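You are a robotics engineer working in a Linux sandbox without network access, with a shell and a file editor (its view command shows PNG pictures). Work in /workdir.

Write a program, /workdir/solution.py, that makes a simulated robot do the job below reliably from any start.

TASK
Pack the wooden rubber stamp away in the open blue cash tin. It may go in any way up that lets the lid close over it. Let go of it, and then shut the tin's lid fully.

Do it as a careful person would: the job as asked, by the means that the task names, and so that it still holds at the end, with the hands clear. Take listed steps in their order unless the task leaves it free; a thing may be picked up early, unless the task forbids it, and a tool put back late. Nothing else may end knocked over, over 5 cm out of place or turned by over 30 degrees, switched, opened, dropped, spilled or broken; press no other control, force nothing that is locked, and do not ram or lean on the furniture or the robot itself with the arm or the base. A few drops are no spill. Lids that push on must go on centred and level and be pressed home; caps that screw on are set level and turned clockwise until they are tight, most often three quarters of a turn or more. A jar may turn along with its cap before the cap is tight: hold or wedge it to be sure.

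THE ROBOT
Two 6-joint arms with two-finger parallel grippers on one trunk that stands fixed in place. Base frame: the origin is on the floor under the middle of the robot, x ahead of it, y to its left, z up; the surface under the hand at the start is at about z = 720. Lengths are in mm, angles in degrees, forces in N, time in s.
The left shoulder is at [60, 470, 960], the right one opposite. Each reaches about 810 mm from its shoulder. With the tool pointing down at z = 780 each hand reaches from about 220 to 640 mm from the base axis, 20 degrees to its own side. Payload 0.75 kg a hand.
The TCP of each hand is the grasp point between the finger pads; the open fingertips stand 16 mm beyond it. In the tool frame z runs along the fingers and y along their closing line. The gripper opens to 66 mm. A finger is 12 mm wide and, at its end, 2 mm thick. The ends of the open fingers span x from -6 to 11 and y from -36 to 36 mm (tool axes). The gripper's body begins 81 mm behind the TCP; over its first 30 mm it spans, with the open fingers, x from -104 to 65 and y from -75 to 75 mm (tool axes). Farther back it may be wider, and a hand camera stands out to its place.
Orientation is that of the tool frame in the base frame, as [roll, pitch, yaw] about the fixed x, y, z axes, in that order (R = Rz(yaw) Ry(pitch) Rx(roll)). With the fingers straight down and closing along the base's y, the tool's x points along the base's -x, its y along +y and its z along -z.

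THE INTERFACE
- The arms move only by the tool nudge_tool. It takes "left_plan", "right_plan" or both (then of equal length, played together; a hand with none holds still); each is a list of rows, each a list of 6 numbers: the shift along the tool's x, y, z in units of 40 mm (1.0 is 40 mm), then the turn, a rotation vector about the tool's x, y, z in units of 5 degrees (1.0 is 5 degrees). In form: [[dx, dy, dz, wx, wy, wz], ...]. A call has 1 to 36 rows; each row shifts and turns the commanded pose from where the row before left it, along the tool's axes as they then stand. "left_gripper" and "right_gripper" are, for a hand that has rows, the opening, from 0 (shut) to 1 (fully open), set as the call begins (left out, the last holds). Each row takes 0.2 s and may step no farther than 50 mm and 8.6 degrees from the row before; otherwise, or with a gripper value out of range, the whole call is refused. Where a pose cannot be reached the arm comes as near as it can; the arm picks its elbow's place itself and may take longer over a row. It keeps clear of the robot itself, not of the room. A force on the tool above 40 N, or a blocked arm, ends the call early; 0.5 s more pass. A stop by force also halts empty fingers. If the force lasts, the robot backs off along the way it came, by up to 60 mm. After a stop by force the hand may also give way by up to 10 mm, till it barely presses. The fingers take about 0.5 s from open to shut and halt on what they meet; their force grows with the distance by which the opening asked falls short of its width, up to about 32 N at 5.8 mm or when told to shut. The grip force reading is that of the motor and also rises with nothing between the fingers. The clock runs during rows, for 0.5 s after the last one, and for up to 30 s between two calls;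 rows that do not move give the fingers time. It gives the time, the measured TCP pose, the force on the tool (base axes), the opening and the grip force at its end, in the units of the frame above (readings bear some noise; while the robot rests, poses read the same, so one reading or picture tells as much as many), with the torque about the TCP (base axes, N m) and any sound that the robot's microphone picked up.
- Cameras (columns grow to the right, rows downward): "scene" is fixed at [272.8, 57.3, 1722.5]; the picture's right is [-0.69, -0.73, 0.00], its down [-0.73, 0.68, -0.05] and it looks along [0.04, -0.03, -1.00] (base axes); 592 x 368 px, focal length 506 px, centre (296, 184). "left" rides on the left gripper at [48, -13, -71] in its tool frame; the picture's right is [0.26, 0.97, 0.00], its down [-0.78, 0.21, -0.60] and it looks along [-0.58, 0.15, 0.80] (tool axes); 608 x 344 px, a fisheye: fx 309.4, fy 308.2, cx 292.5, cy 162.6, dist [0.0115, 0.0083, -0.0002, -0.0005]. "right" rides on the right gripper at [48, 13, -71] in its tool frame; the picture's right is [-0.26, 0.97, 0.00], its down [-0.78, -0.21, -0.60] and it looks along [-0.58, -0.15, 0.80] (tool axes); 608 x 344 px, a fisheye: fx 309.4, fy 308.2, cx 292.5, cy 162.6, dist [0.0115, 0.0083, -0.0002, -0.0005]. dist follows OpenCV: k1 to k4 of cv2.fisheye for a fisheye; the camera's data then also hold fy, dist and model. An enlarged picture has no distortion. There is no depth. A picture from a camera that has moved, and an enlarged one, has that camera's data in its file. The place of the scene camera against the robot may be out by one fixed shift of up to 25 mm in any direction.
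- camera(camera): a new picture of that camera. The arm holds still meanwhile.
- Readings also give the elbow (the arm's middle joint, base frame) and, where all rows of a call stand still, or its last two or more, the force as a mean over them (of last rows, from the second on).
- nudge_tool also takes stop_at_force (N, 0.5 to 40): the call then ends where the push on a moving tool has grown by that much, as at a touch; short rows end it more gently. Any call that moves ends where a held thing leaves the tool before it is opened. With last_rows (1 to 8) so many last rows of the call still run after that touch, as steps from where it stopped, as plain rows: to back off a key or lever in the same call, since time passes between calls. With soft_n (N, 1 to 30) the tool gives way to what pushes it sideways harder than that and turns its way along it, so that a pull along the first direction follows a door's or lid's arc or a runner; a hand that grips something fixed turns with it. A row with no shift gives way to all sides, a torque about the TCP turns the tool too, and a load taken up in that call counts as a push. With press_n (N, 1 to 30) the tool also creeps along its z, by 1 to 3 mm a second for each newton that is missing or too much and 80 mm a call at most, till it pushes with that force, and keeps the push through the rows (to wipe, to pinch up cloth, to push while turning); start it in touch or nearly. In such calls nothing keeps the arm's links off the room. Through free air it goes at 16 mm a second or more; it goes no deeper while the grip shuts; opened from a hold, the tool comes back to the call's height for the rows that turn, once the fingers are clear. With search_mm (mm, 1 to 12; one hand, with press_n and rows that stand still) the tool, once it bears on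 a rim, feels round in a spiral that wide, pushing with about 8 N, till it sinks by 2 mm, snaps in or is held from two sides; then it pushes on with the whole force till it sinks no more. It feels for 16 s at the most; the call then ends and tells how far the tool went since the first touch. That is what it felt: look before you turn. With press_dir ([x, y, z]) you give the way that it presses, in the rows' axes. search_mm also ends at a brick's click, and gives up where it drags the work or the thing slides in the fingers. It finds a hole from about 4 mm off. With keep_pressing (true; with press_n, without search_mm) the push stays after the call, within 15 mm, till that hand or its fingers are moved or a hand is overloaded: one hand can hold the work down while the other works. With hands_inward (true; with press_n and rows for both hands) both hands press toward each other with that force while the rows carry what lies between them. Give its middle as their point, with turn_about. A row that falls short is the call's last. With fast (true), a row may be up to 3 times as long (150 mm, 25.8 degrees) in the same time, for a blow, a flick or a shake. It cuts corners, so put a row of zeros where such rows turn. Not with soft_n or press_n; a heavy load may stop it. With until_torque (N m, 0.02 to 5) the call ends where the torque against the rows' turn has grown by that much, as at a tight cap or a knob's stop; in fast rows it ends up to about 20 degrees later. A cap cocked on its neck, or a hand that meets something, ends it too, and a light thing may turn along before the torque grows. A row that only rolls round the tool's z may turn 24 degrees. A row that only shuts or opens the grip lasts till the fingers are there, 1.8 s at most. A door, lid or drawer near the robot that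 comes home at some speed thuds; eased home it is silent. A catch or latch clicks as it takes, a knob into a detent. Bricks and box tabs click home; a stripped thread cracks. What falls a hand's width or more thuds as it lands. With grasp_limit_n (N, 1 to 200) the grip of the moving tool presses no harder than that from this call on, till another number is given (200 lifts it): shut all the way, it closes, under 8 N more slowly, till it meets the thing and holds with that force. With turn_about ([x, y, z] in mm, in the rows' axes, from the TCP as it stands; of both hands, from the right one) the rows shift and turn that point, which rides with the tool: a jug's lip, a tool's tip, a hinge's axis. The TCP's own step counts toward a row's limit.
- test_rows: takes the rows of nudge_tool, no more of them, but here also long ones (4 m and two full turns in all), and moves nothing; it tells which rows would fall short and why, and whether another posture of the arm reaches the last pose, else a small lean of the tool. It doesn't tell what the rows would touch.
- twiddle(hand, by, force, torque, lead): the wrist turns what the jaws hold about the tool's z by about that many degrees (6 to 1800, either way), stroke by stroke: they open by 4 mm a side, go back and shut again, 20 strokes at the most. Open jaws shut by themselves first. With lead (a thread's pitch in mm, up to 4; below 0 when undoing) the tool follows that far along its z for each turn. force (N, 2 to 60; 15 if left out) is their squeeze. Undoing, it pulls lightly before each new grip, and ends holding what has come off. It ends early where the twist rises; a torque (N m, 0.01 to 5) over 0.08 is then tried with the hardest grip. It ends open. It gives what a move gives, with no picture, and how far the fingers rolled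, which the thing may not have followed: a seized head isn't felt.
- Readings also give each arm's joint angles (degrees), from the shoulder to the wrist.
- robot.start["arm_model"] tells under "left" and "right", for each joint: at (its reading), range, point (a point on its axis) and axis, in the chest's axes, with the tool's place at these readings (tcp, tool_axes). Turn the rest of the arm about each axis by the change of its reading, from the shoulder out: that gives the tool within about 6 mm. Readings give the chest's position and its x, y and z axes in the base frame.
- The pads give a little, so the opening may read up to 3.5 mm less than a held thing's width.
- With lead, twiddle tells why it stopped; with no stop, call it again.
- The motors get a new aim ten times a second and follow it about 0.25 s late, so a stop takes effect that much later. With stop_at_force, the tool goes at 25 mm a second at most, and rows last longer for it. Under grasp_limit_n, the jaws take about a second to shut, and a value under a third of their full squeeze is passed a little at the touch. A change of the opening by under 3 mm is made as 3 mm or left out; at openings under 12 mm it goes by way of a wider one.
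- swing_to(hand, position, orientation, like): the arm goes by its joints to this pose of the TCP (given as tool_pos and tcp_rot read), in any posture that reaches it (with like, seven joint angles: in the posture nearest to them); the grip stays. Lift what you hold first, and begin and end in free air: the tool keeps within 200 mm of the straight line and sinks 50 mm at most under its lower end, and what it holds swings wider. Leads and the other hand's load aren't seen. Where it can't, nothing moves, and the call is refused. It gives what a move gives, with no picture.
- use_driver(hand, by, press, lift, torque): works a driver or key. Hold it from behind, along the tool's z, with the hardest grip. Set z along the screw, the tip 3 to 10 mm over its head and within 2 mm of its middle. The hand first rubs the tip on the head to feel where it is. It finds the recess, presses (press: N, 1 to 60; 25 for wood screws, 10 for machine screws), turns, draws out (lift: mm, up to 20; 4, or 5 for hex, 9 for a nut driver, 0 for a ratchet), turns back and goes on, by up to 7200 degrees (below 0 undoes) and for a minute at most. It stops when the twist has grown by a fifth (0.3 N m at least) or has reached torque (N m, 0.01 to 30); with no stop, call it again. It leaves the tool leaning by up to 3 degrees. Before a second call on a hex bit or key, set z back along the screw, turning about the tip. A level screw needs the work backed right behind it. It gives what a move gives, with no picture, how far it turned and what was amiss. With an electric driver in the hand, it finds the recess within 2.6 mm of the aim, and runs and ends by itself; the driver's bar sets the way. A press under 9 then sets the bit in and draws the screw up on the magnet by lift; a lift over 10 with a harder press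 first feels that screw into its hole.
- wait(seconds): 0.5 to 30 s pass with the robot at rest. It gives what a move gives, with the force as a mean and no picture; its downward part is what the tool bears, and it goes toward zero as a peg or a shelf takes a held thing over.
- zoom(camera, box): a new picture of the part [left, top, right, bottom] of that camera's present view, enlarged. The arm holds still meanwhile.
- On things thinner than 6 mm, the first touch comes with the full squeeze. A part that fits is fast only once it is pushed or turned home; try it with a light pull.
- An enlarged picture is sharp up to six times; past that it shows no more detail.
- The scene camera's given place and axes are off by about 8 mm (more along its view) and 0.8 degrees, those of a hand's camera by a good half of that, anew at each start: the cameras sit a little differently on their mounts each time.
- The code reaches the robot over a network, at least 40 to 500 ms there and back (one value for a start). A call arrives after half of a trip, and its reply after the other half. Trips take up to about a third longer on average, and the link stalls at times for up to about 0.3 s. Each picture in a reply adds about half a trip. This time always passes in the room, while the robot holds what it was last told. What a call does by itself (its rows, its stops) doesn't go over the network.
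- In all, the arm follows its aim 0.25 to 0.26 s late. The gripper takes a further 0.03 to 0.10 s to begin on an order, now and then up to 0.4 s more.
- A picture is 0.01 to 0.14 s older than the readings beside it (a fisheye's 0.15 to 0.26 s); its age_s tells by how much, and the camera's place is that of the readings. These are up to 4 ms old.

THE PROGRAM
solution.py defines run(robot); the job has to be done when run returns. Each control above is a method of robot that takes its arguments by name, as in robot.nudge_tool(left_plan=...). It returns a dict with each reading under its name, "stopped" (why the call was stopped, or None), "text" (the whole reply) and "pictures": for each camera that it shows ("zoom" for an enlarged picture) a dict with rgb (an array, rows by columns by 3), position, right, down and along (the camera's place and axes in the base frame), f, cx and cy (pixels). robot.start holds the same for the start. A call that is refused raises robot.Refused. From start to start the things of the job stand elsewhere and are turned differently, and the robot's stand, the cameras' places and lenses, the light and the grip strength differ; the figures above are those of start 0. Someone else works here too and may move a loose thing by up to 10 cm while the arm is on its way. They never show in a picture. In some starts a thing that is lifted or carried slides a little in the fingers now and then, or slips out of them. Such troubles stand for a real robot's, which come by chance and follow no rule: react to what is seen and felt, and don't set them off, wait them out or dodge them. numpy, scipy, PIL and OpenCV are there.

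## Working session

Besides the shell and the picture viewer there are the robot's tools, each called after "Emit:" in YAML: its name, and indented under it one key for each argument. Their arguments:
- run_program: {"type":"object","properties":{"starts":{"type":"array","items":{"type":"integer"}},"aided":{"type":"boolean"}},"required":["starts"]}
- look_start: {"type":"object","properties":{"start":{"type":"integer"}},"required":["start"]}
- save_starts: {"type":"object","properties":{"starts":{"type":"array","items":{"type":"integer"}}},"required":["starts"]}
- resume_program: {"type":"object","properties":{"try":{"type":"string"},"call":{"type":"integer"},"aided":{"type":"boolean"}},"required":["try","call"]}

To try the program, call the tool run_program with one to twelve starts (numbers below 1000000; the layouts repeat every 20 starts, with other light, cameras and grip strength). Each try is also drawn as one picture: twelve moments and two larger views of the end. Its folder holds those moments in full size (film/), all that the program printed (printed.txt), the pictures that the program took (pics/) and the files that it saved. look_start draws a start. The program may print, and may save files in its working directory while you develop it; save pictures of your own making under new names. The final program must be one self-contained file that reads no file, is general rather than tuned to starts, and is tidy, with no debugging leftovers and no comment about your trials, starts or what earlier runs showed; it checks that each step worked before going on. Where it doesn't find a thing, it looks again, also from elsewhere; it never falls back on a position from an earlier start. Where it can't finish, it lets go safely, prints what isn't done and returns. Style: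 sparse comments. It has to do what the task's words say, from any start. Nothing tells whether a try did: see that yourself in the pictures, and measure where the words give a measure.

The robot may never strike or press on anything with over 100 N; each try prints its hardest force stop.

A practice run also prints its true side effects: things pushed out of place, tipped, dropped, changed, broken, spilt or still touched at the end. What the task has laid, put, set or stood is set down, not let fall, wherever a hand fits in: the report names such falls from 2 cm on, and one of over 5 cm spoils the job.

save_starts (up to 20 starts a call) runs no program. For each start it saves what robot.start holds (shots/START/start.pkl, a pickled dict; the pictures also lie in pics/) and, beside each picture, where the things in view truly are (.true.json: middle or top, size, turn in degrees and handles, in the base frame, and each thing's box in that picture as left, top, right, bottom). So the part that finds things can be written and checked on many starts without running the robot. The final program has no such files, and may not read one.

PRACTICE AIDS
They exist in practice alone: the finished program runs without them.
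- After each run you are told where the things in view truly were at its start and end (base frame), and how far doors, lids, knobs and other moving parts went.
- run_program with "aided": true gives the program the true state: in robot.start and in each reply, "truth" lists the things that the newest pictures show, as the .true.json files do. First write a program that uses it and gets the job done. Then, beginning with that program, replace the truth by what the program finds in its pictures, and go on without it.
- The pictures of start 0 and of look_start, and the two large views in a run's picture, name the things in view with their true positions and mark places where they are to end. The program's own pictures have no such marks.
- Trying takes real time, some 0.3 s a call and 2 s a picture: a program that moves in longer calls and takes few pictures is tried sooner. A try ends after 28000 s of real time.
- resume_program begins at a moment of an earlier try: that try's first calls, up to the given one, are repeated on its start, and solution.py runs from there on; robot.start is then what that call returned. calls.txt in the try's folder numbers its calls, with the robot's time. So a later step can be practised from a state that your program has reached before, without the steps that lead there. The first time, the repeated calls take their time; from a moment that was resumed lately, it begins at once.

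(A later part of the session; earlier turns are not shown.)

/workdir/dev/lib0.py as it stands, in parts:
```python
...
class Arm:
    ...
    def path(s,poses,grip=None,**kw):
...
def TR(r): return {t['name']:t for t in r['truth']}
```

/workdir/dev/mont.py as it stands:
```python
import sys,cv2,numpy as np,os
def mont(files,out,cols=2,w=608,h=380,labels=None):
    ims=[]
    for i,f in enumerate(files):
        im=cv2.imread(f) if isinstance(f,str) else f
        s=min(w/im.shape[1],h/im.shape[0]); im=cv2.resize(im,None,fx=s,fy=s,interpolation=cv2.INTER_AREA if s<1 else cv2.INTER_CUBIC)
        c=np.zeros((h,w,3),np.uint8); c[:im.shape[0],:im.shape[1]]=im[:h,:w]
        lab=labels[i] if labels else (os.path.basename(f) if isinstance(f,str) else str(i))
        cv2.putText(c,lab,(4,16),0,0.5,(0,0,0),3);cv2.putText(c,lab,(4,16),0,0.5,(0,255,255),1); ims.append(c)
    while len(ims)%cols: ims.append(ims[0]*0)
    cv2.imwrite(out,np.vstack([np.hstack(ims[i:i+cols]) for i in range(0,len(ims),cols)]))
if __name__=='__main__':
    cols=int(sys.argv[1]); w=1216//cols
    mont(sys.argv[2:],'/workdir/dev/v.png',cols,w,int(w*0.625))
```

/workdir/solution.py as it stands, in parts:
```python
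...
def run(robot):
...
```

Emit:
run_program:
  starts: [1,3,7,16]
  aided: true

```text
start 1: the program crashed; ended at 14 s after 3 calls; force stops 0; side effects: none; picture: runs/004_start1/film.png
truly, at the start (base frame, mm): rubber stamp middle [381.0, -136.0, 759.0], turned 6.0 degrees; cash tin top [428.0, 64.0, 724.0], turned 143.0 degrees; cash tin lid middle [507.0, 167.0, 854.0], turned to 105.0 degrees (shut 0.0, open 105.0); cash tin middle [428.0, 64.0, 746.0], turned 143.0 degrees; dial middle [590.0, -215.0, 768.0], turned to 0.0 degrees (shut 0.0, open 355.0); ink pad middle [510.0, -340.0, 728.0], turned -90.0 degrees; kitchen timer middle [590.0, -215.0, 737.0], turned -90.0 degrees
truly, at the end (base frame, mm): rubber stamp middle [381.0, -136.0, 759.0], turned 6.0 degrees; cash tin top [428.0, 64.0, 724.0], turned 143.0 degrees; cash tin lid middle [507.0, 167.0, 854.0], turned to 105.0 degrees (shut 0.0, open 105.0)
truly, parts that move: cash tin lid turns from 0 (shut) to 105 (open) degrees: 105 at the start, 105 to 105 on the way, 105 at the end; dial turns from 0 (shut) to 355 (open) degrees: 0 at the start, 0 to 0 on the way, 0 at the end
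  want q [ 16. -34. 113.  -0. 101.  16.]
left t 6.9 p [ 231.5  419.6 1099. ] err [ 1.5 -0.4 -1. ] 0.8 F [8.5, -4.2, 8.7] q [ 16. -33. 113.   1. 101.  16.] open 66.0  
  want q [ 16. -34. 113.   0. 101.  16.]
right t 13.3 p [ 232.6 -419.3 1099.5] err [ 2.6  0.7 -0.5] 0.5 F [9.8, 4.1, 6.9] q [ 16. -33. 113.   0. 101.  16.] open 66.0  
Traceback (most recent call last):
  File "solution.py", line 59, in run
    st=np.array(T['rubber stamp']['centre']);tin=np.array(T['cash tin']['centre'])
                                                          ~~~~~~~~~~~~~^^^^^^^^^^
KeyError: 'centre'

start 3: the program crashed; ended at 13 s after 3 calls; force stops 0; side effects: none; picture: runs/004_start3/film.png
truly, at the start (base frame, mm): rubber stamp middle [474.0, -155.0, 759.0], turned 172.0 degrees; cash tin top [426.0, 38.0, 724.0], turned -122.0 degrees; cash tin lid middle [315.0, 107.0, 854.0], turned to 105.0 degrees (shut 0.0, open 105.0); cash tin middle [426.0, 38.0, 746.0], turned -122.0 degrees; ink pad middle [510.0, -290.0, 728.0], turned -90.0 degrees; dial middle [590.0, -165.0, 768.0], turned to 0.0 degrees (shut 0.0, open 355.0); kitchen timer middle [590.0, -165.0, 737.0], turned -90.0 degrees
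truly, at the end (base frame, mm): rubber stamp middle [474.0, -155.0, 759.0], turned 172.0 degrees; cash tin top [426.0, 38.0, 724.0], turned -122.0 degrees; cash tin lid middle [315.0, 107.0, 854.0], turned to 105.0 degrees (shut 0.0, open 105.0); bench scale tare button middle [464.0, 325.0, 739.0], slid to -0.0 (shut 0.0, open 2.0); index card middle [475.0, -445.0, 721.0], turned -83.0 degrees
truly, parts that move: cash tin lid turns from 0 (shut) to 105 (open) degrees: 105 at the start, 105 to 105 on the way, 105 at the end; dial turns from 0 (shut) to 355 (open) degrees: 0 at the start, 0 to 0 on the way, 0 at the end; bench scale tare button slides from 0 (shut) to 2 (open) mm: -0 at the start, -0 to -0 on the way, -0 at the end
  want q [ 16. -34. 113.  -0. 101.  16.]
left t 7.0 p [ 231.   420.6 1100.2] err [1.  0.6 0.2] 0.8 F [7.0, -4.0, 7.6] q [ 15. -33. 112.   1. 101.  16.] open 66.0  
  want q [ 16. -34. 113.   0. 101.  16.]
right t 13.0 p [ 233.3 -419.7 1100. ] err [3.3 0.3 0. ] 0.5 F [8.7, 3.4, 6.2] q [ 16. -33. 112.   0. 101.  16.] open 66.0  
Traceback (most recent call last):
  File "solution.py", line 59, in run
    st=np.array(T['rubber stamp']['centre']);tin=np.array(T['cash tin']['centre'])
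                                                          ~~~~~~~~~~~~~^^^^^^^^^^
KeyError: 'centre'

start 7: the program crashed; ended at 15 s after 4 calls; force stops 0; side effects: none; picture: runs/004_start7/film.png
truly, at the start (base frame, mm): rubber stamp middle [377.0, -159.0, 759.0], turned -111.0 degrees; cash tin top [421.0, 187.0, 724.0], turned -175.0 degrees; cash tin lid middle [409.0, 317.0, 854.0], turned to 105.0 degrees (shut 0.0, open 105.0); cash tin middle [421.0, 187.0, 746.0], turned -175.0 degrees; bench scale tare button middle [464.0, 375.0, 739.0], slid to -0.0 (shut 0.0, open 2.0); dial middle [590.0, -115.0, 768.0], turned to 0.0 degrees (shut 0.0, open 355.0); kitchen timer middle [590.0, -115.0, 737.0], turned -90.0 degrees; ink pad middle [510.0, -240.0, 728.0], turned -90.0 degrees
truly, at the end (base frame, mm): rubber stamp middle [377.0, -159.0, 759.0], turned -111.0 degrees; cash tin top [421.0, 187.0, 724.0], turned -175.0 degrees; cash tin lid middle [409.0, 317.0, 854.0], turned to 105.0 degrees (shut 0.0, open 105.0); bench scale tare button middle [464.0, 375.0, 739.0], slid to -0.0 (shut 0.0, open 2.0)
truly, parts that move: cash tin lid turns from 0 (shut) to 105 (open) degrees: 105 at the start, 105 to 105 on the way, 105 at the end; bench scale tare button slides from 0 (shut) to 2 (open) mm: -0 at the start, -0 to -0 on the way, -0 at the end; dial turns from 0 (shut) to 355 (open) degrees: 0 at the start, 0 to 0 on the way, 0 at the end
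  want q [ 16. -34. 113.  -0. 101.  16.]
left t 3.7 p [ 230.1  418.7 1100. ] err [ 0.1 -1.3  0. ] 0.4 F [8.8, -3.4, 8.2] q [ 17. -33. 113.   0. 101.  17.] open 66.1  
  want q [ 16. -34. 113.   0. 101.  16.]
right t 14.1 p [ 230.6 -422.2 1099.5] err [ 0.6 -2.2 -0.5] 0.9 F [7.3, 3.0, 8.5] q [ 15. -34. 113.   1. 101.  15.] open 66.1  
Traceback (most recent call last):
  File "solution.py", line 59, in run
    st=np.array(T['rubber stamp']['centre']);tin=np.array(T['cash tin']['centre'])
                                                          ~~~~~~~~~~~~~^^^^^^^^^^
KeyError: 'centre'

start 16: the program crashed; ended at 14 s after 3 calls; force stops 0; side effects: none; picture: runs/004_start16/film.png
truly, at the start (base frame, mm): rubber stamp middle [369.0, -199.0, 759.0], turned 90.0 degrees; cash tin top [453.0, 108.0, 724.0], turned -169.0 degrees; cash tin lid middle [429.0, 236.0, 854.0], turned to 105.0 degrees (shut 0.0, open 105.0); cash tin middle [453.0, 108.0, 746.0], turned -169.0 degrees; ink pad middle [510.0, -240.0, 728.0], turned -90.0 degrees; dial middle [590.0, -115.0, 768.0], turned to 0.0 degrees (shut 0.0, open 355.0); kitchen timer middle [590.0, -115.0, 737.0], turned -90.0 degrees; bench scale tare button middle [464.0, 375.0, 739.0], slid to -0.0 (shut 0.0, open 2.0); index card middle [475.0, -395.0, 721.0], turned -83.0 degrees
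truly, at the end (base frame, mm): rubber stamp middle [369.0, -199.0, 759.0], turned 90.0 degrees; cash tin top [453.0, 108.0, 724.0], turned -169.0 degrees; cash tin lid middle [429.0, 236.0, 854.0], turned to 105.0 degrees (shut 0.0, open 105.0); bench scale tare button middle [464.0, 375.0, 739.0], slid to -0.0 (shut 0.0, open 2.0); index card middle [475.0, -395.0, 721.0], turned -83.0 degrees
truly, parts that move: cash tin lid turns from 0 (shut) to 105 (open) degrees: 105 at the start, 105 to 105 on the way, 105 at the end; dial turns from 0 (shut) to 355 (open) degrees: 0 at the start, 0 to 0 on the way, 0 at the end; bench scale tare button slides from 0 (shut) to 2 (open) mm: -0 at the start, -0 to -0 on the way, -0 at the end
  want q [ 16. -34. 113.  -0. 101.  16.]
left t 6.2 p [ 232.5  419.7 1099.7] err [ 2.5 -0.3 -0.3] 0.4 F [8.0, -3.9, 6.3] q [ 16. -33. 113.   0. 101.  16.] open 65.9  
  want q [ 16. -34. 113.   0. 101.  16.]
right t 12.9 p [ 232.7 -418.9 1098.8] err [ 2.7  1.1 -1.2] 0.7 F [10.0, 4.2, 6.1] q [ 16. -34. 113.   1. 100.  16.] open 65.9  
Traceback (most recent call last):
  File "solution.py", line 59, in run
    st=np.array(T['rubber stamp']['centre']);tin=np.array(T['cash tin']['centre'])
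                                                          ~~~~~~~~~~~~~^^^^^^^^^^
KeyError: 'centre'
```

```bash
cd /workdir; for f in dev/lib0.py solution.py; do python3 - $f <<'E'
import sys
f=sys.argv[1];s=open(f).read()
s=s.replace("def TR(r): return {t['name']:t for t in r['truth']}","def TR(r): return {t['name']:t for t in r['truth'][::-1]}")
s=s.replace("tin=np.array(T['cash tin']['centre'])","tin=np.array(T['cash tin']['top'])+[0,0,22]")
s=s.replace("def run(robot):\n","def run(robot):\n    import sys;sys.stdout=open('out.txt','w',buffering=1)\n")
open(f,'w').write(s)
E
done; sed -i "s/    import sys;sys.stdout=open('out.txt','w',buffering=1)/    import functools;globals()['print']=functools.partial(print,file=open('out.txt','w',buffering=1))/" solution.py
```

```text
(no output)
```

Emit:
run_program:
  starts: [1,3,7,16]
  aided: true

```text
start 1: the program ran to its end; ended at 130 s after 45 calls; force stops 0; side effects: none; picture: runs/005_start1/film.png
truly, at the start (base frame, mm): rubber stamp middle [381.0, -136.0, 759.0], turned 6.0 degrees; cash tin top [428.0, 64.0, 724.0], turned 143.0 degrees; cash tin lid middle [507.0, 167.0, 854.0], turned to 105.0 degrees (shut 0.0, open 105.0); cash tin middle [428.0, 64.0, 746.0], turned 143.0 degrees; dial middle [590.0, -215.0, 768.0], turned to 0.0 degrees (shut 0.0, open 355.0); ink pad middle [510.0, -340.0, 728.0], turned -90.0 degrees; kitchen timer middle [590.0, -215.0, 737.0], turned -90.0 degrees
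truly, at the end (base frame, mm): rubber stamp middle [381.0, -136.0, 759.0], turned 6.0 degrees; cash tin top [428.0, 64.0, 724.0], turned 143.0 degrees; cash tin lid middle [507.0, 167.0, 854.0], turned to 105.0 degrees (shut 0.0, open 105.0)
truly, parts that move: cash tin lid turns from 0 (shut) to 105 (open) degrees: 105 at the start, 105 to 105 on the way, 105 at the end; dial turns from 0 (shut) to 355 (open) degrees: 0 at the start, 0 to 0 on the way, 0 at the end; desk fan speed dial turns from 0 (shut) to 120 (open) degrees: 0 at the start, 0 to 0 on the way, 0 at the end; desk fan vanes turns from 0 (shut) to 180 (open) degrees: 0 at the start, 0 to 0 on the way, 0 at the end; thermostat dial turns from 0 (shut) to 180 (open) degrees: 0 at the start, 0 to 0 on the way, 0 at the end; plant mister trigger turns from 0 (shut) to 20 (open) degrees: -0 at the start, -0 to -0 on the way, -0 at the end; bench scale tare button slides from 0 (shut) to 2 (open) mm: -0 at the start, -0 to -0 on the way, -0 at the end
solution.py:16: RuntimeWarning: invalid value encountered in arccos
  b=np.degrees(np.arccos((L1**2+d*d-L2**2)/(2*L1*d)));c=np.degrees(np.arccos((L2**2+d*d-L1**2)/(2*L2*d)))

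start 3: the program ran to its end; ended at 117 s after 42 calls; force stops 0; side effects: ink pad was pushed out of place; order card was pushed out of place; picture: runs/005_start3/film.png
truly, at the start (base frame, mm): rubber stamp middle [474.0, -155.0, 759.0], turned 172.0 degrees; cash tin top [426.0, 38.0, 724.0], turned -122.0 degrees; cash tin lid middle [315.0, 107.0, 854.0], turned to 105.0 degrees (shut 0.0, open 105.0); cash tin middle [426.0, 38.0, 746.0], turned -122.0 degrees; ink pad middle [510.0, -290.0, 728.0], turned -90.0 degrees; dial middle [590.0, -165.0, 768.0], turned to 0.0 degrees (shut 0.0, open 355.0); kitchen timer middle [590.0, -165.0, 737.0], turned -90.0 degrees
truly, at the end (base frame, mm): rubber stamp middle [474.0, -155.0, 759.0], turned 172.0 degrees; cash tin top [426.0, 38.0, 724.0], turned -122.0 degrees; cash tin lid middle [315.0, 107.0, 854.0], turned to 105.0 degrees (shut 0.0, open 105.0); bench scale tare button middle [464.0, 325.0, 739.0], slid to -0.0 (shut 0.0, open 2.0); ink pad middle [493.0, -392.0, 728.0], turned -100.0 degrees
truly, parts that move: cash tin lid turns from 0 (shut) to 105 (open) degrees: 105 at the start, 105 to 105 on the way, 105 at the end; dial turns from 0 (shut) to 355 (open) degrees: 0 at the start, 0 to 0 on the way, 0 at the end; bench scale tare button slides from 0 (shut) to 2 (open) mm: -0 at the start, -0 to -0 on the way, -0 at the end; desk fan speed dial turns from 0 (shut) to 120 (open) degrees: 0 at the start, 0 to 0 on the way, 0 at the end; desk fan vanes turns from 0 (shut) to 180 (open) degrees: 0 at the start, 0 to 0 on the way, 0 at the end; thermostat dial turns from 0 (shut) to 180 (open) degrees: 0 at the start, 0 to 0 on the way, 0 at the end
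solution.py:16: RuntimeWarning: invalid value encountered in arccos
  b=np.degrees(np.arccos((L1**2+d*d-L2**2)/(2*L1*d)));c=np.degrees(np.arccos((L2**2+d*d-L1**2)/(2*L2*d)))

start 7: the program ran to its end; ended at 111 s after 40 calls; force stops 0; side effects: none; picture: runs/005_start7/film.png
truly, at the start (base frame, mm): rubber stamp middle [377.0, -159.0, 759.0], turned -111.0 degrees; cash tin top [421.0, 187.0, 724.0], turned -175.0 degrees; cash tin lid middle [409.0, 317.0, 854.0], turned to 105.0 degrees (shut 0.0, open 105.0); cash tin middle [421.0, 187.0, 746.0], turned -175.0 degrees; bench scale tare button middle [464.0, 375.0, 739.0], slid to -0.0 (shut 0.0, open 2.0); dial middle [590.0, -115.0, 768.0], turned to 0.0 degrees (shut 0.0, open 355.0); kitchen timer middle [590.0, -115.0, 737.0], turned -90.0 degrees; ink pad middle [510.0, -240.0, 728.0], turned -90.0 degrees
truly, at the end (base frame, mm): rubber stamp middle [377.0, -159.0, 759.0], turned -111.0 degrees; cash tin top [421.0, 187.0, 724.0], turned -175.0 degrees; cash tin lid middle [409.0, 317.0, 854.0], turned to 105.0 degrees (shut 0.0, open 105.0); bench scale tare button middle [464.0, 375.0, 739.0], slid to -0.0 (shut 0.0, open 2.0)
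truly, parts that move: cash tin lid turns from 0 (shut) to 105 (open) degrees: 105 at the start, 105 to 105 on the way, 105 at the end; bench scale tare button slides from 0 (shut) to 2 (open) mm: -0 at the start, -0 to -0 on the way, -0 at the end; dial turns from 0 (shut) to 355 (open) degrees: 0 at the start, 0 to 0 on the way, 0 at the end; desk fan speed dial turns from 0 (shut) to 120 (open) degrees: 0 at the start, 0 to 0 on the way, 0 at the end; plant mister trigger turns from 0 (shut) to 20 (open) degrees: -0 at the start, -0 to -0 on the way, -0 at the end; thermostat dial turns from 0 (shut) to 180 (open) degrees: 0 at the start, 0 to 0 on the way, 0 at the end
solution.py:16: RuntimeWarning: invalid value encountered in arccos
  b=np.degrees(np.arccos((L1**2+d*d-L2**2)/(2*L1*d)));c=np.degrees(np.arccos((L2**2+d*d-L1**2)/(2*L2*d)))

start 16: the program ran to its end; ended at 111 s after 39 calls; force stops 0; side effects: none; picture: runs/005_start16/film.png
truly, at the start (base frame, mm): rubber stamp middle [369.0, -199.0, 759.0], turned 90.0 degrees; cash tin top [453.0, 108.0, 724.0], turned -169.0 degrees; cash tin lid middle [429.0, 236.0, 854.0], turned to 105.0 degrees (shut 0.0, open 105.0); cash tin middle [453.0, 108.0, 746.0], turned -169.0 degrees; ink pad middle [510.0, -240.0, 728.0], turned -90.0 degrees; dial middle [590.0, -115.0, 768.0], turned to 0.0 degrees (shut 0.0, open 355.0); kitchen timer middle [590.0, -115.0, 737.0], turned -90.0 degrees; bench scale tare button middle [464.0, 375.0, 739.0], slid to -0.0 (shut 0.0, open 2.0); index card middle [475.0, -395.0, 721.0], turned -83.0 degrees
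truly, at the end (base frame, mm): rubber stamp middle [369.0, -199.0, 759.0], turned 90.0 degrees; cash tin top [453.0, 108.0, 724.0], turned -169.0 degrees; cash tin lid middle [429.0, 236.0, 854.0], turned to 105.0 degrees (shut 0.0, open 105.0); bench scale tare button middle [464.0, 375.0, 739.0], slid to -0.0 (shut 0.0, open 2.0); index card middle [475.0, -395.0, 721.0], turned -83.0 degrees
truly, parts that move: cash tin lid turns from 0 (shut) to 105 (open) degrees: 105 at the start, 105 to 105 on the way, 105 at the end; dial turns from 0 (shut) to 355 (open) degrees: 0 at the start, 0 to 0 on the way, 0 at the end; bench scale tare button slides from 0 (shut) to 2 (open) mm: -0 at the start, -0 to -0 on the way, -0 at the end; thermostat dial turns from 0 (shut) to 180 (open) degrees: 0 at the start, 0 to 0 on the way, 0 at the end
solution.py:16: RuntimeWarning: invalid value encountered in arccos
  b=np.degrees(np.arccos((L1**2+d*d-L2**2)/(2*L1*d)));c=np.degrees(np.arccos((L2**2+d*d-L1**2)/(2*L2*d)))
```

```bash
cd /workdir; sed -n 5,18p runs/005_start3/out.txt | cut -c1-170; python3 - <<'E'
import sys;sys.path.insert(0,'dev')
import pickle;from mont import mont
ims=[];labs=[]
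for s in (3,16):
    log=pickle.load(open(f'runs/005_start{s}/log.pkl','rb'))
    for i,e in enumerate(log):
        if (s==3 and i<10) or (s==16 and i in(0,7,9,10,11,12,13,14,15,16)): ims.append(e['pic']['rgb'][...,::-1].copy());labs.append(f"{s} {i} {e['tag']}")
    print([(e['tag'],e['pic']['f'],e['pic']['cx'],e['pic']['cy']) for e in log if e['tag'] in('stampz','tinz')][3:])
mont(ims,'dev/v.png',4,320,230,labs)
E
```

```text
  want q [39. 33. 74.  0. 73. 39.]
right t 20.3 p [ 446.9 -157.7  893.3] err [-2.1 -2.7  2.3] 0.5 F [-13.3, -11.5, 0.3] q [39. 32. 74.  0. 73. 38.] open 66.0  
right t 21.2 p [ 447.3 -157.2  893. ] err [-1.7 -2.2  2. ] 0.5 F [-12.3, -11.2, 0.0] q [39. 33. 74.  0. 73. 38.] open 66.0  
  want q [ 27.  22. 117.  61.  21. -88.]
right t 31.7 p [ 440.7 -204.3  815.6] err [-3.   3.2 -8.4] 1.5 F [12.2, 5.0, -8.4] q [ 27.  24. 116.  61.  22. -87.] open 66.0  
right t 32.6 p [ 440.7 -204.7  815.9] err [-3.   2.8 -8.1] 1.3 F [12.0, 5.6, -8.2] q [ 27.  24. 116.  61.  22. -87.] open 66.0  
  want q [  10.   40.   92.   58.   64. -125.]
right t 38.4 p [ 486.8 -234.3  822.9] err [-2.   4.4  3.2] 0.5 F [-14.3, -1.7, 4.1] q [  10.   40.   92.   59.   64. -124.] open 66.0  
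right t 39.3 p [ 487.7 -234.7  823.3] err [-1.1  4.   3.6] 0.5 F [-12.7, -0.3, 5.0] q [  10.   40.   92.   59.   64. -125.] open 66.0  
  want q [  49.   27.  127. -131.   29.  155.]
right t 58.0 p [ 416.9 -177.4  794.1] err [ 1.2 -1.2 -6.3] 0.9 F [6.0, 8.9, -9.3] q [  49.   28.  126. -130.   29.  154.] open 66.0  
right t 58.9 p [ 416.6 -177.2  794.1] err [ 0.9 -1.  -6.3] 0.9 F [6.1, 7.5, -9.6] q [  49.   28.  126. -130.   29.  154.] open 66.0  
right t 61.3 p [ 413.4 -178.2  938.8] err [ -2.3  -2.  -11.6] 1.4 F [1.1, -1.1, -7.1] q [ 49.   5. 123. -72.  23.  90.] open 66.0  
  want q [ 16. -34. 113.   0. 101.  16.]
[('stampz', 501.4, 321.5, 500.3), ('tinz', 277.5, 288.9, 387.5), ('tinz', 277.5, 288.9, 387.5)]
[('stampz', 501.4, 321.5, 500.3), ('tinz', 277.5, 288.9, 387.5), ('tinz', 277.5, 288.9, 387.5)]
```

View /workdir/dev/v.png

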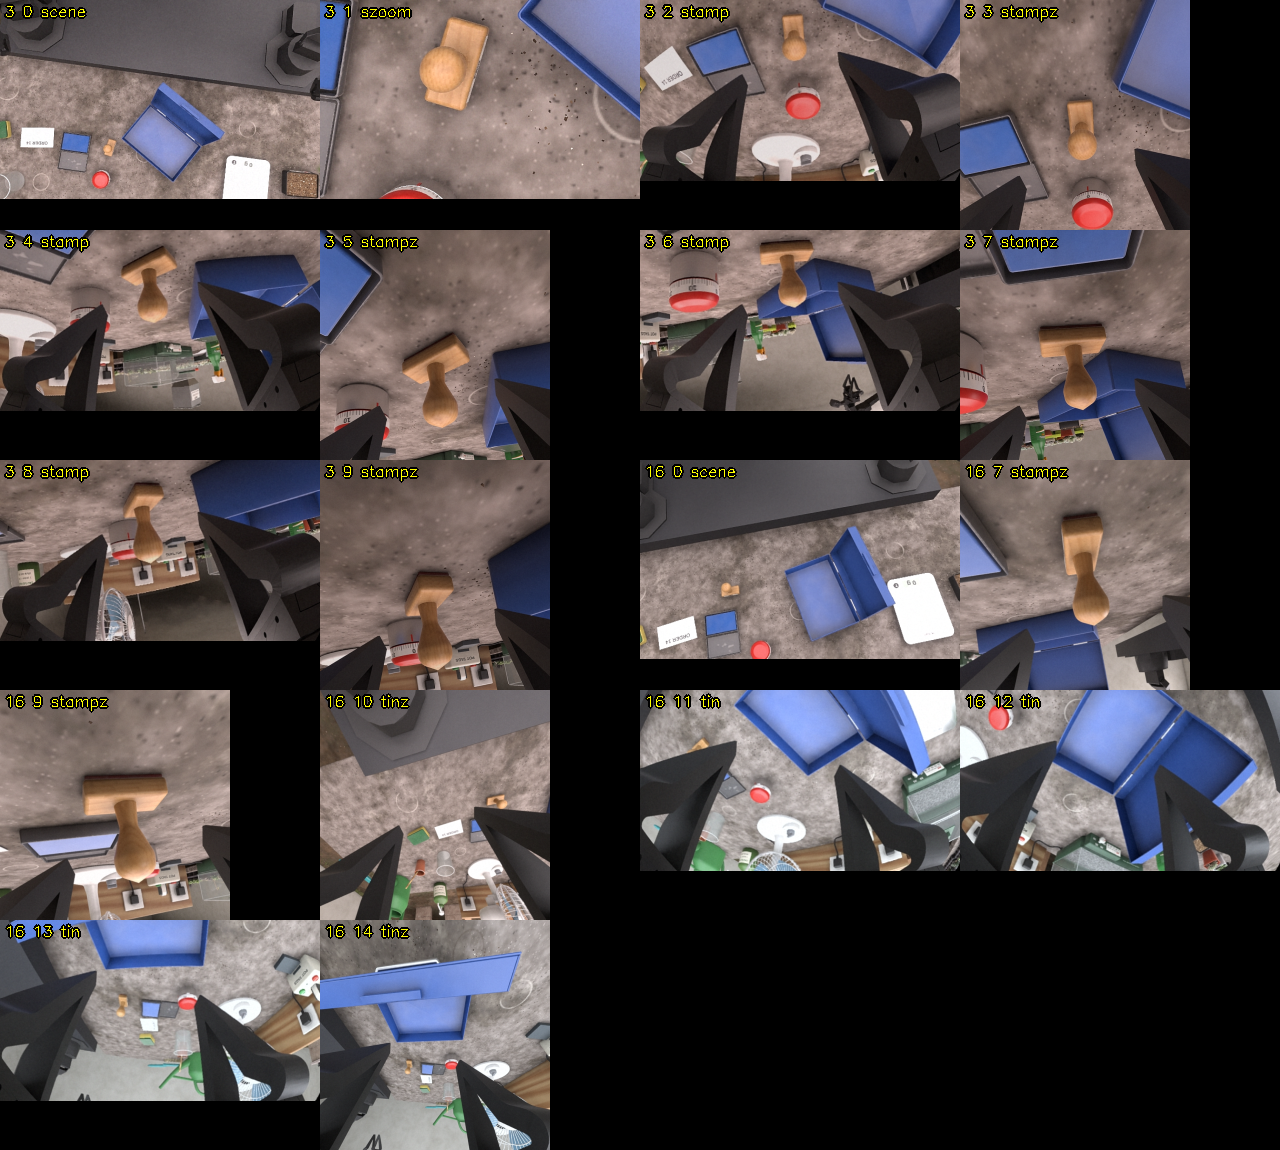

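```bash
cd /workdir; python3 - <<'E'
import sys;sys.path.insert(0,'dev')
import pickle,cv2,numpy as np;from mont import mont
ims=[]
for s,i in ((3,7),(16,9),(1,7),(7,5)):
    e=pickle.load(open(f'runs/005_start{s}/log.pkl','rb'))[i]
    rgb=e['pic']['rgb'][200:540,130:470];ims.append(rgb[...,::-1].copy())
def feat(b):
    f=np.log(cv2.GaussianBlur(b.astype('f4'),(0,0),1)+12);return f[...,2]-f[...,0],f[...,1]-f[...,0]
o=[]
for b in ims: o.append(cv2.applyColorMap(np.clip(feat(b)[1]*400+40,0,255).astype('u1'),cv2.COLORMAP_TURBO))
o2=[]
for b in ims: o2.append(cv2.applyColorMap(np.clip(feat(b)[0]*200+40,0,255).astype('u1'),cv2.COLORMAP_TURBO))
mont(ims+o+o2,'dev/v.png',4,320,320)
E
```

```text
(no output)
```

View /workdir/dev/v.png

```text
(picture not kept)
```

```bash
cd /workdir; mkdir -p src; cat > src/a_base.py <<'E'
"""Lay the rubber stamp in the cash tin and shut the lid. Units: mm and degrees."""
import itertools

import cv2
import numpy as np
from scipy import ndimage
from scipy.spatial.transform import Rotation

TABLE = 720.0
EX, EY, UP = np.eye(3)
DOWNWARD = np.diag([-1.0, 1.0, -1.0])


def turn(axis, degrees=1.0):
    """Rotation matrices about an axis; with no angle given, the axis is a rotation vector."""
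    v = np.asarray(axis, float) * np.asarray(degrees, float)[..., None]
    return Rotation.from_rotvec(v.reshape(-1, 3), degrees=True).as_matrix().reshape(v.shape + (3,))


def turn_vector(R):
    return Rotation.from_matrix(R).as_rotvec(degrees=True)


def length(v):
    return np.linalg.norm(v, axis=-1)


def unit(v):
    return v / np.maximum(length(v), 1e-9)[..., None]


def apply(R, v):
    return np.einsum("...ij,...j->...i", R, v)


def inverse(R):
    return np.swapaxes(R, -1, -2)


def combinations(*values):
    return np.array(list(itertools.product(*values)), float)


E
cat > src/c_vision.py <<'E'
class View:
    """An undistorted picture with its camera."""

    def __init__(self, picture):
        self.rgb = np.asarray(picture["rgb"])
        self.p = np.array(picture["position"], float)
        axes = np.column_stack([picture[k] for k in ("right", "down", "along")])
        self.R = Rotation.from_matrix(axes).as_matrix()
        self.f = picture["f"]
        self.centre = np.array([picture["cx"], picture["cy"]], float)
        self.shape = self.rgb.shape[:2]
        self.log = np.log(cv2.GaussianBlur(self.rgb.astype(np.float32), (0, 0), 0.8) + 12)
        self.hidden = np.zeros(self.shape, bool)
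        red, green, blue = np.moveaxis(self.log, -1, 0)
        grey = (np.abs(red - blue - 0.1) < 0.25) & (green > 4.4) & (green < 5.4)
        if grey.sum() < 500:
            grey[:] = True
        self.warmth = red - blue - np.median((red - blue)[grey])
        self.yellow = green - blue - np.median((green - blue)[grey])
        self.blue = np.clip((-self.warmth - 0.08) / 0.3, 0, 1)
        self.wood = np.clip((np.minimum(self.yellow, 0.8 * self.warmth) - 0.03) / 0.2, 0, 1)

    def project(self, points):
        local = (points - self.p) @ self.R
        return self.centre + self.f * local[..., :2] / np.maximum(local[..., 2:], 5.0)

    def rays(self, pixels):
        flat = (np.asarray(pixels, float) - self.centre) / self.f
        return flat @ self.R[:, :2].T + self.R[:, 2]

    def on_plane(self, pixels, z):
        rays = self.rays(pixels)
        return self.p + rays * (z - self.p[2]) / np.minimum(rays[..., 2:], -1e-3)

    def draw(self, parts):
        mask = np.zeros(self.shape, np.uint8)
        for part in parts:
            hull = cv2.convexHull(np.round(self.project(part) * 8).astype(np.int32))
            cv2.fillConvexPoly(mask, hull, 1, shift=3)
        return mask > 0


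def grown(mask, pixels):
    return cv2.distanceTransform((~mask).astype(np.uint8), cv2.DIST_L2, 3) <= pixels


def sample(image, pixels, outside=0.0):
    pixels = pixels.astype(np.float32)
    return cv2.remap(image.astype(np.float32), pixels[..., 0], pixels[..., 1], cv2.INTER_LINEAR,
                     borderMode=cv2.BORDER_CONSTANT, borderValue=outside)


def outline(view, parts, spacing):
    """Points on the outline of convex parts, as (corner, corner, share), and their normals."""
    pixels = view.project(np.vstack(parts))
    ahead = (np.vstack(parts) - view.p) @ view.R[:, 2] > 5
    starts = np.cumsum([0] + [len(part) for part in parts])
    hulls = [lo + cv2.convexHull(pixels[lo:hi].astype(np.float32), returnPoints=False)[:, 0]
             for lo, hi in zip(starts, starts[1:])]
    first, second, share, normal, walls = [], [], [], [], []
    for a in hulls:
        b = np.roll(a, -1)
        edges = pixels[b] - pixels[a]
        outward = unit(edges[:, ::-1] * [1, -1])
        ends = np.cumsum(length(edges))
        at = np.arange(spacing / 2, ends[-1], max(spacing, ends[-1] / 1500))
        k = np.searchsorted(ends, at)
        first.append(a[k])
        second.append(b[k])
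        share.append(1 - (ends[k] - at) / length(edges)[k])
        normal.append(outward[k])
        walls.append((outward, (outward * pixels[a]).sum(1)))
    first, second, share, normal = map(np.concatenate, (first, second, share, normal))
    share = share[:, None]
    points = pixels[first] * (1 - share) + pixels[second] * share
    keep = ahead[first] & ahead[second] & (points > 0).all(1) & (points < view.shape[::-1]).all(1)
    for outward, offset in walls:
        keep &= ((points + 0.7 * normal) @ outward.T - offset).max(1) > 0
    return first[keep], second[keep], share[keep], normal[keep]


def find_edges(view, colour, points, normal, reach):
    """How far out along each normal the colour ends, and how sharply."""
    offsets = np.arange(-reach - 5, reach + 6)
    lines = points[:, None] + normal[:, None] * offsets[:, None]
    blocked = ndimage.maximum_filter1d(sample(view.hidden, lines, 1.0), 7, axis=1) > 0
    fall = -3.8 * ndimage.gaussian_filter1d(sample(colour, lines), 1.3, axis=1, order=1)
    fall[blocked] = 0
    k = 5 + np.argmax((fall * np.exp(-0.5 * (offsets / reach) ** 2))[:, 5:-5], axis=1)
    before, peak, after = (fall[np.arange(len(k)), k + d] for d in (-1, 0, 1))
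    fine = np.clip(0.5 * (after - before) / np.maximum(2 * peak - before - after, 1e-3), -1, 1)
    return offsets[k] + fine, np.clip((peak - 0.15) / 0.4, 0, 1), ~blocked[:, reach + 5]


def fit_outline(view, colour, model, spread, reaches, start=None):
    """Fit model(x) to the picture; x is expected near 0 within spread. Gives x, match, sigma."""
    spread = np.asarray(spread, float)
    x = np.zeros(len(spread)) if start is None else np.array(start, float)
    match, sigma = 0.0, spread
    for reach in reaches:
        first, second, share, normal = outline(view, model(x), 3.0)
        if len(first) < 12:
            return x, 0.0, spread

        def points(values):
            corners = view.project(np.vstack(model(values)))
            return corners[first] * (1 - share) + corners[second] * share

        now = points(x)
        gap, sharp, seen = find_edges(view, colour, now, normal, reach)
        J = np.column_stack([((points(x + 0.05 * e) - now) * normal).sum(1) / 0.05
                             for e in np.eye(len(x))])
        step = np.zeros(len(x))
        for scale in (reach, reach / 2, reach / 4, reach / 4):
            weight = 0.2 * sharp / (1 + ((gap - J @ step) / max(scale, 1.2)) ** 2) ** 2
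            H = J.T @ (J * weight[:, None]) + np.diag(spread ** -2.0)
            step = np.linalg.solve(H, J.T @ (weight * gap) - x / spread ** 2)
        x = x + step
        good = seen & (sharp > 0.3) & (np.abs(gap - J @ step) < 2.0)
        match = good.sum() / max(seen.sum(), 30)
        sigma = np.sqrt(np.diag(np.linalg.inv(H)))
    return x, match, sigma


E
cat > dev/shape.py <<'E'
import sys,pickle;sys.path.insert(0,'dev')
exec(open('src/a_base.py').read());exec(open('src/c_vision.py').read())
from mont import mont
np.set_printoptions(precision=1,suppress=True,linewidth=200)
def box(x,y,z): return combinations(x,y,z)
def tin(pos,yaw,ang,s):
    hl,hw,ht,ll,u0,u1,h0,h1=s
    R=turn(UP,yaw);L=turn(EX,ang)
    parts=[box((-hl,hl),(-hw,hw),(0,ht))]+[b@L.T+[0,-86,54] for b in (box((-ll,ll),(u0,u1),(h0,h1)),box((-35,35),(u1,178),(3,9)))]
    return [p@R.T+pos for p in parts]
TS=np.array([120,80,53,120,6,166,0,28.])
def ring(r,z): a=np.radians(np.arange(0,360,15));return np.c_[r*np.cos(a),r*np.sin(a),np.full(len(a),z)]
def stamp(pos,yaw,s):
    hl,hw,z0,z1,r0,r1,zn,ra,rb,rc,rd,zt=s;c=1.2
    base=np.vstack([box((-hl+c*(k!=0),hl-c*(k!=0)),(-hw+c*(k!=1),hw-c*(k!=1)),(z0+c*(k!=2),z1-c*(k!=2))) for k in range(3)])
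    parts=[base,np.vstack([ring(r0,z1),ring(r1,zn)]),np.vstack([ring(r1,zn),ring(ra,55),ring(rb,61),ring(rc,67),ring(rd,72),[[0,0,zt]]])]
    return [p@turn(UP,yaw).T+pos for p in parts]
SS=np.array([31,16,4,20,8,6.5,38,14,15.5,14.5,10,78])
def overlay(v,parts):
    im=v.rgb[...,::-1].copy();a,b,s,n=outline(v,parts,4);P=v.project(np.vstack(parts));P=P[a]*(1-s)+P[b]*s
    for p in P: cv2.circle(im,tuple(int(round(t)) for t in p),1,(0,255,0),-1)
    return im
if __name__=='__main__':
  ims=[];labs=[];acc={'stampz':[],'tinz':[],'scene':[]}
  for s in (1,3,7,16):
    log=pickle.load(open(f'runs/005_start{s}/log.pkl','rb'));T={t['name']:t for t in log[0]['truth'][::-1]}
    sp=np.r_[T['rubber stamp']['centre'][:2],720];sy=T['rubber stamp']['yaw'];tp=np.r_[T['cash tin']['top'][:2],720];ty=T['cash tin']['yaw']
    for i,e in enumerate(log):
        if e['tag'] not in acc: continue
        v=View(e['pic']);c=e['pose'][0] if e['pose'] else tp
        def mv(parts,x): R=turn(x[3:6]);return [(p-c-x[:3])@R+c for p in parts]
        if e['tag']=='stampz':
            v.hidden=grown(v.rgb.max(2)<0,2)
            m=lambda x: mv(stamp(sp,sy,SS+x[6:]),x);sp0=[8]*3+[4]*3;col=v.wood;sh=[.05,.05]+[2]*9+[.05]
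        else:
            m=lambda x: mv(tin(tp,ty,105,TS+x[6:]),x);col=v.blue;sh=[4,4,.3,4,3,3,1,4];sp0=[8]*3+[4]*3 if e['pose'] else [25,25,15,1,1,1]
        best=None
        for st in [np.zeros(6)]+[np.random.RandomState(k).randn(6)*sp0*0.8 for k in range(8)]:
            x,q,sg=fit_outline(v,col,lambda x:m(np.r_[x,np.zeros(len(sh))]),sp0,[40,30,20,12,8,5],st)
            if best is None or q>best[1]: best=(x,q)
        x,q,sg=fit_outline(v,col,m,sp0+sh,[12,8,6,5,4,4],np.r_[best[0],np.zeros(len(sh))])
        print(s,i,e['tag'],round(q,2),x[:6],(SS if e['tag']=='stampz' else TS)+x[6:])
        if q>0.6: acc[e['tag']].append(x[6:])
        if e['tag']!='stampz' or i==7: ims.append(overlay(v,m(x)));labs.append(f'{s} {i}')
  for k,a in acc.items(): print(k,(SS if k=='stampz' else TS)+np.median(a,0))
  mont(ims,'dev/v.png',4,320,320,labs)
E
time python3 dev/shape.py
```

```text
1 0 scene 0.71 [ 26.1  -9.1 -20.7  -0.3  -1.1   0.9] [124.3  81.3  53.  123.6   5.5 166.3   0.   27.9]
1 3 stampz 0.98 [-3.8 -3.   4.9 -3.  -4.7  2.7] [31.  16.   3.2 18.4  8.   6.5 38.  14.  16.8 16.3 10.  78. ]
1 5 stampz 0.64 [-9.1 12.4 -2.9 -7.5 -3.8  2.7] [31.  16.   5.4 19.6  7.9  6.1 37.3 15.3 16.  15.2 11.3 78. ]
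1 7 stampz 0.89 [-11.    1.1  -8.6   1.2   0.5   4.6] [31.  16.   3.7 17.   8.6  7.2 35.9 14.8 16.  15.3 12.  78. ]
1 9 stampz 0.85 [-3.  10.4  9.9 -1.7 -0.7  4.6] [31.  16.   3.7 18.2  9.1  7.4 39.3 14.  15.7 16.6 10.  78. ]
1 11 tinz 0.8 [  1.3   4.9 -11.2  -3.8  -1.1   0.9] [125.2  82.6  53.  124.9   2.1 169.5  -0.4  29.2]
1 15 tinz 0.97 [ 1.4  0.1 -5.5  2.3  0.2  1.9] [122.4  79.8  53.  121.    6.  166.5  -0.1  27.1]
3 0 scene 0.7 [ 23.6  27.5 -23.3   0.5  -0.4  -0.5] [124.5  82.1  53.  123.8   6.2 166.6   0.1  28.6]
3 3 stampz 0.99 [-15.5   9.4  13.4  -0.2  -3.5   2.3] [31.  16.   2.6 17.6  8.   6.5 38.  14.  16.2 15.9 10.  78. ]
3 5 stampz 0.91 [-11.5  -8.3  -1.8  -1.9  -2.2   2.1] [31.  16.   5.3 16.2  8.3  7.2 36.9 14.3 15.5 14.9 11.5 78. ]
3 7 stampz 0.96 [ -7.3 -11.9  -9.1  -2.3  -2.2   1.1] [31.  16.   4.8 16.4  8.6  7.1 36.8 14.2 15.4 14.8 11.7 78. ]
3 9 stampz 0.81 [-34.4   6.3   1.2  -1.9   3.2   3.4] [31.  16.   4.5 18.   8.8  7.2 38.6 14.  15.7 16.3 10.  78. ]
3 11 tinz 0.74 [-2.4 -2.8 -1.3 -0.2 -2.5  0.7] [122.6  82.6  53.  123.7   1.5 167.   -0.5  29.1]
3 14 tinz 0.64 [-8.   4.3 -9.2  2.4  0.7 -0.7] [121.6  82.8  53.  121.4   3.2 168.6  -0.5  26.3]
7 0 scene 0.7 [  6.8  -6.4 -16.2   0.5   0.3  -0.3] [124.3  82.8  53.  122.3   5.9 166.6   0.1  29.1]
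7 3 stampz 0.8 [-0.9 -0.7  5.9 -0.5  0.3  1.4] [31.  16.   4.3 19.3  8.   6.5 38.  14.  15.9 15.1 10.  78. ]
7 5 stampz 0.73 [-12.5  -1.5  -5.6  -0.   -3.2   3.7] [31.  16.   3.5 17.7  8.3  7.5 37.9 14.4 15.6 15.  11.8 78. ]
7 7 stampz 0.84 [ -7.9 -12.5   1.4  -4.   -0.3   3.2] [31.  16.   4.1 17.5  8.7  7.1 38.3 14.  15.6 16.4 10.1 78. ]
7 9 stampz 0.76 [-12.8  13.8  -1.    0.3  -0.6   2.5] [31.  16.   5.3 17.1  9.   6.7 36.4 13.5 15.4 15.3 13.1 78. ]
7 10 tinz 0.0 [0. 0. 0. 0. 0. 0.] [120.  80.  53. 120.   6. 166.   0.  28.]
7 14 tinz 0.88 [-1.9 -0.9  0.4 -2.7  0.1  3. ] [122.3  79.5  53.  119.2   6.  165.7   0.   27.6]
16 0 scene 0.75 [  1.9  -1.1 -32.   -0.6   0.3  -0.3] [125.7  82.9  53.  125.3   6.1 167.1  -0.1  28.3]
16 3 stampz 0.86 [ 1.1 -6.3 -1.  -0.7  0.5  2.3] [31.  16.   4.  20.2  8.   6.5 38.  14.  16.2 15.1 10.  78. ]
16 5 stampz 0.9 [ 9.9  8.  -2.8 -3.3  1.4  1.1] [31.  16.   6.9 14.8  7.8  6.9 36.8 13.5 14.8 14.4 11.6 78. ]
16 7 stampz 0.83 [ 5.1 -2.9  6.5 -2.1 -1.8  1.6] [31.  16.   2.5 17.1  8.3  7.6 38.3 13.8 16.2 16.5 12.  78. ]
16 9 stampz 0.86 [ 2.9 -1.8 -0.8 -0.7 -0.6  2. ] [31.  16.   4.8 17.   8.9  7.2 36.9 14.1 15.7 15.1 13.  78. ]
16 10 tinz 0.47 [ 1.7 -0.9  0.6  0.  -4.1 -4.4] [119.6  79.7  53.  120.    6.  166.    0.   28. ]
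16 14 tinz 0.88 [-0.4 -0.5 -2.8 -5.3 -1.7  0.3] [122.5  79.4  53.  120.1   6.  166.   -0.   27.6]
stampz [31.  16.   4.2 17.5  8.3  7.1 37.9 14.  15.7 15.3 11.4 78. ]
tinz [122.4  81.2  53.  121.2   4.6 166.7  -0.2  27.6]
scene [124.4  82.4  53.  123.7   6.  166.6   0.1  28.5]
real	0m4.654s
user	0m4.637s
sys	0m0.139s
```

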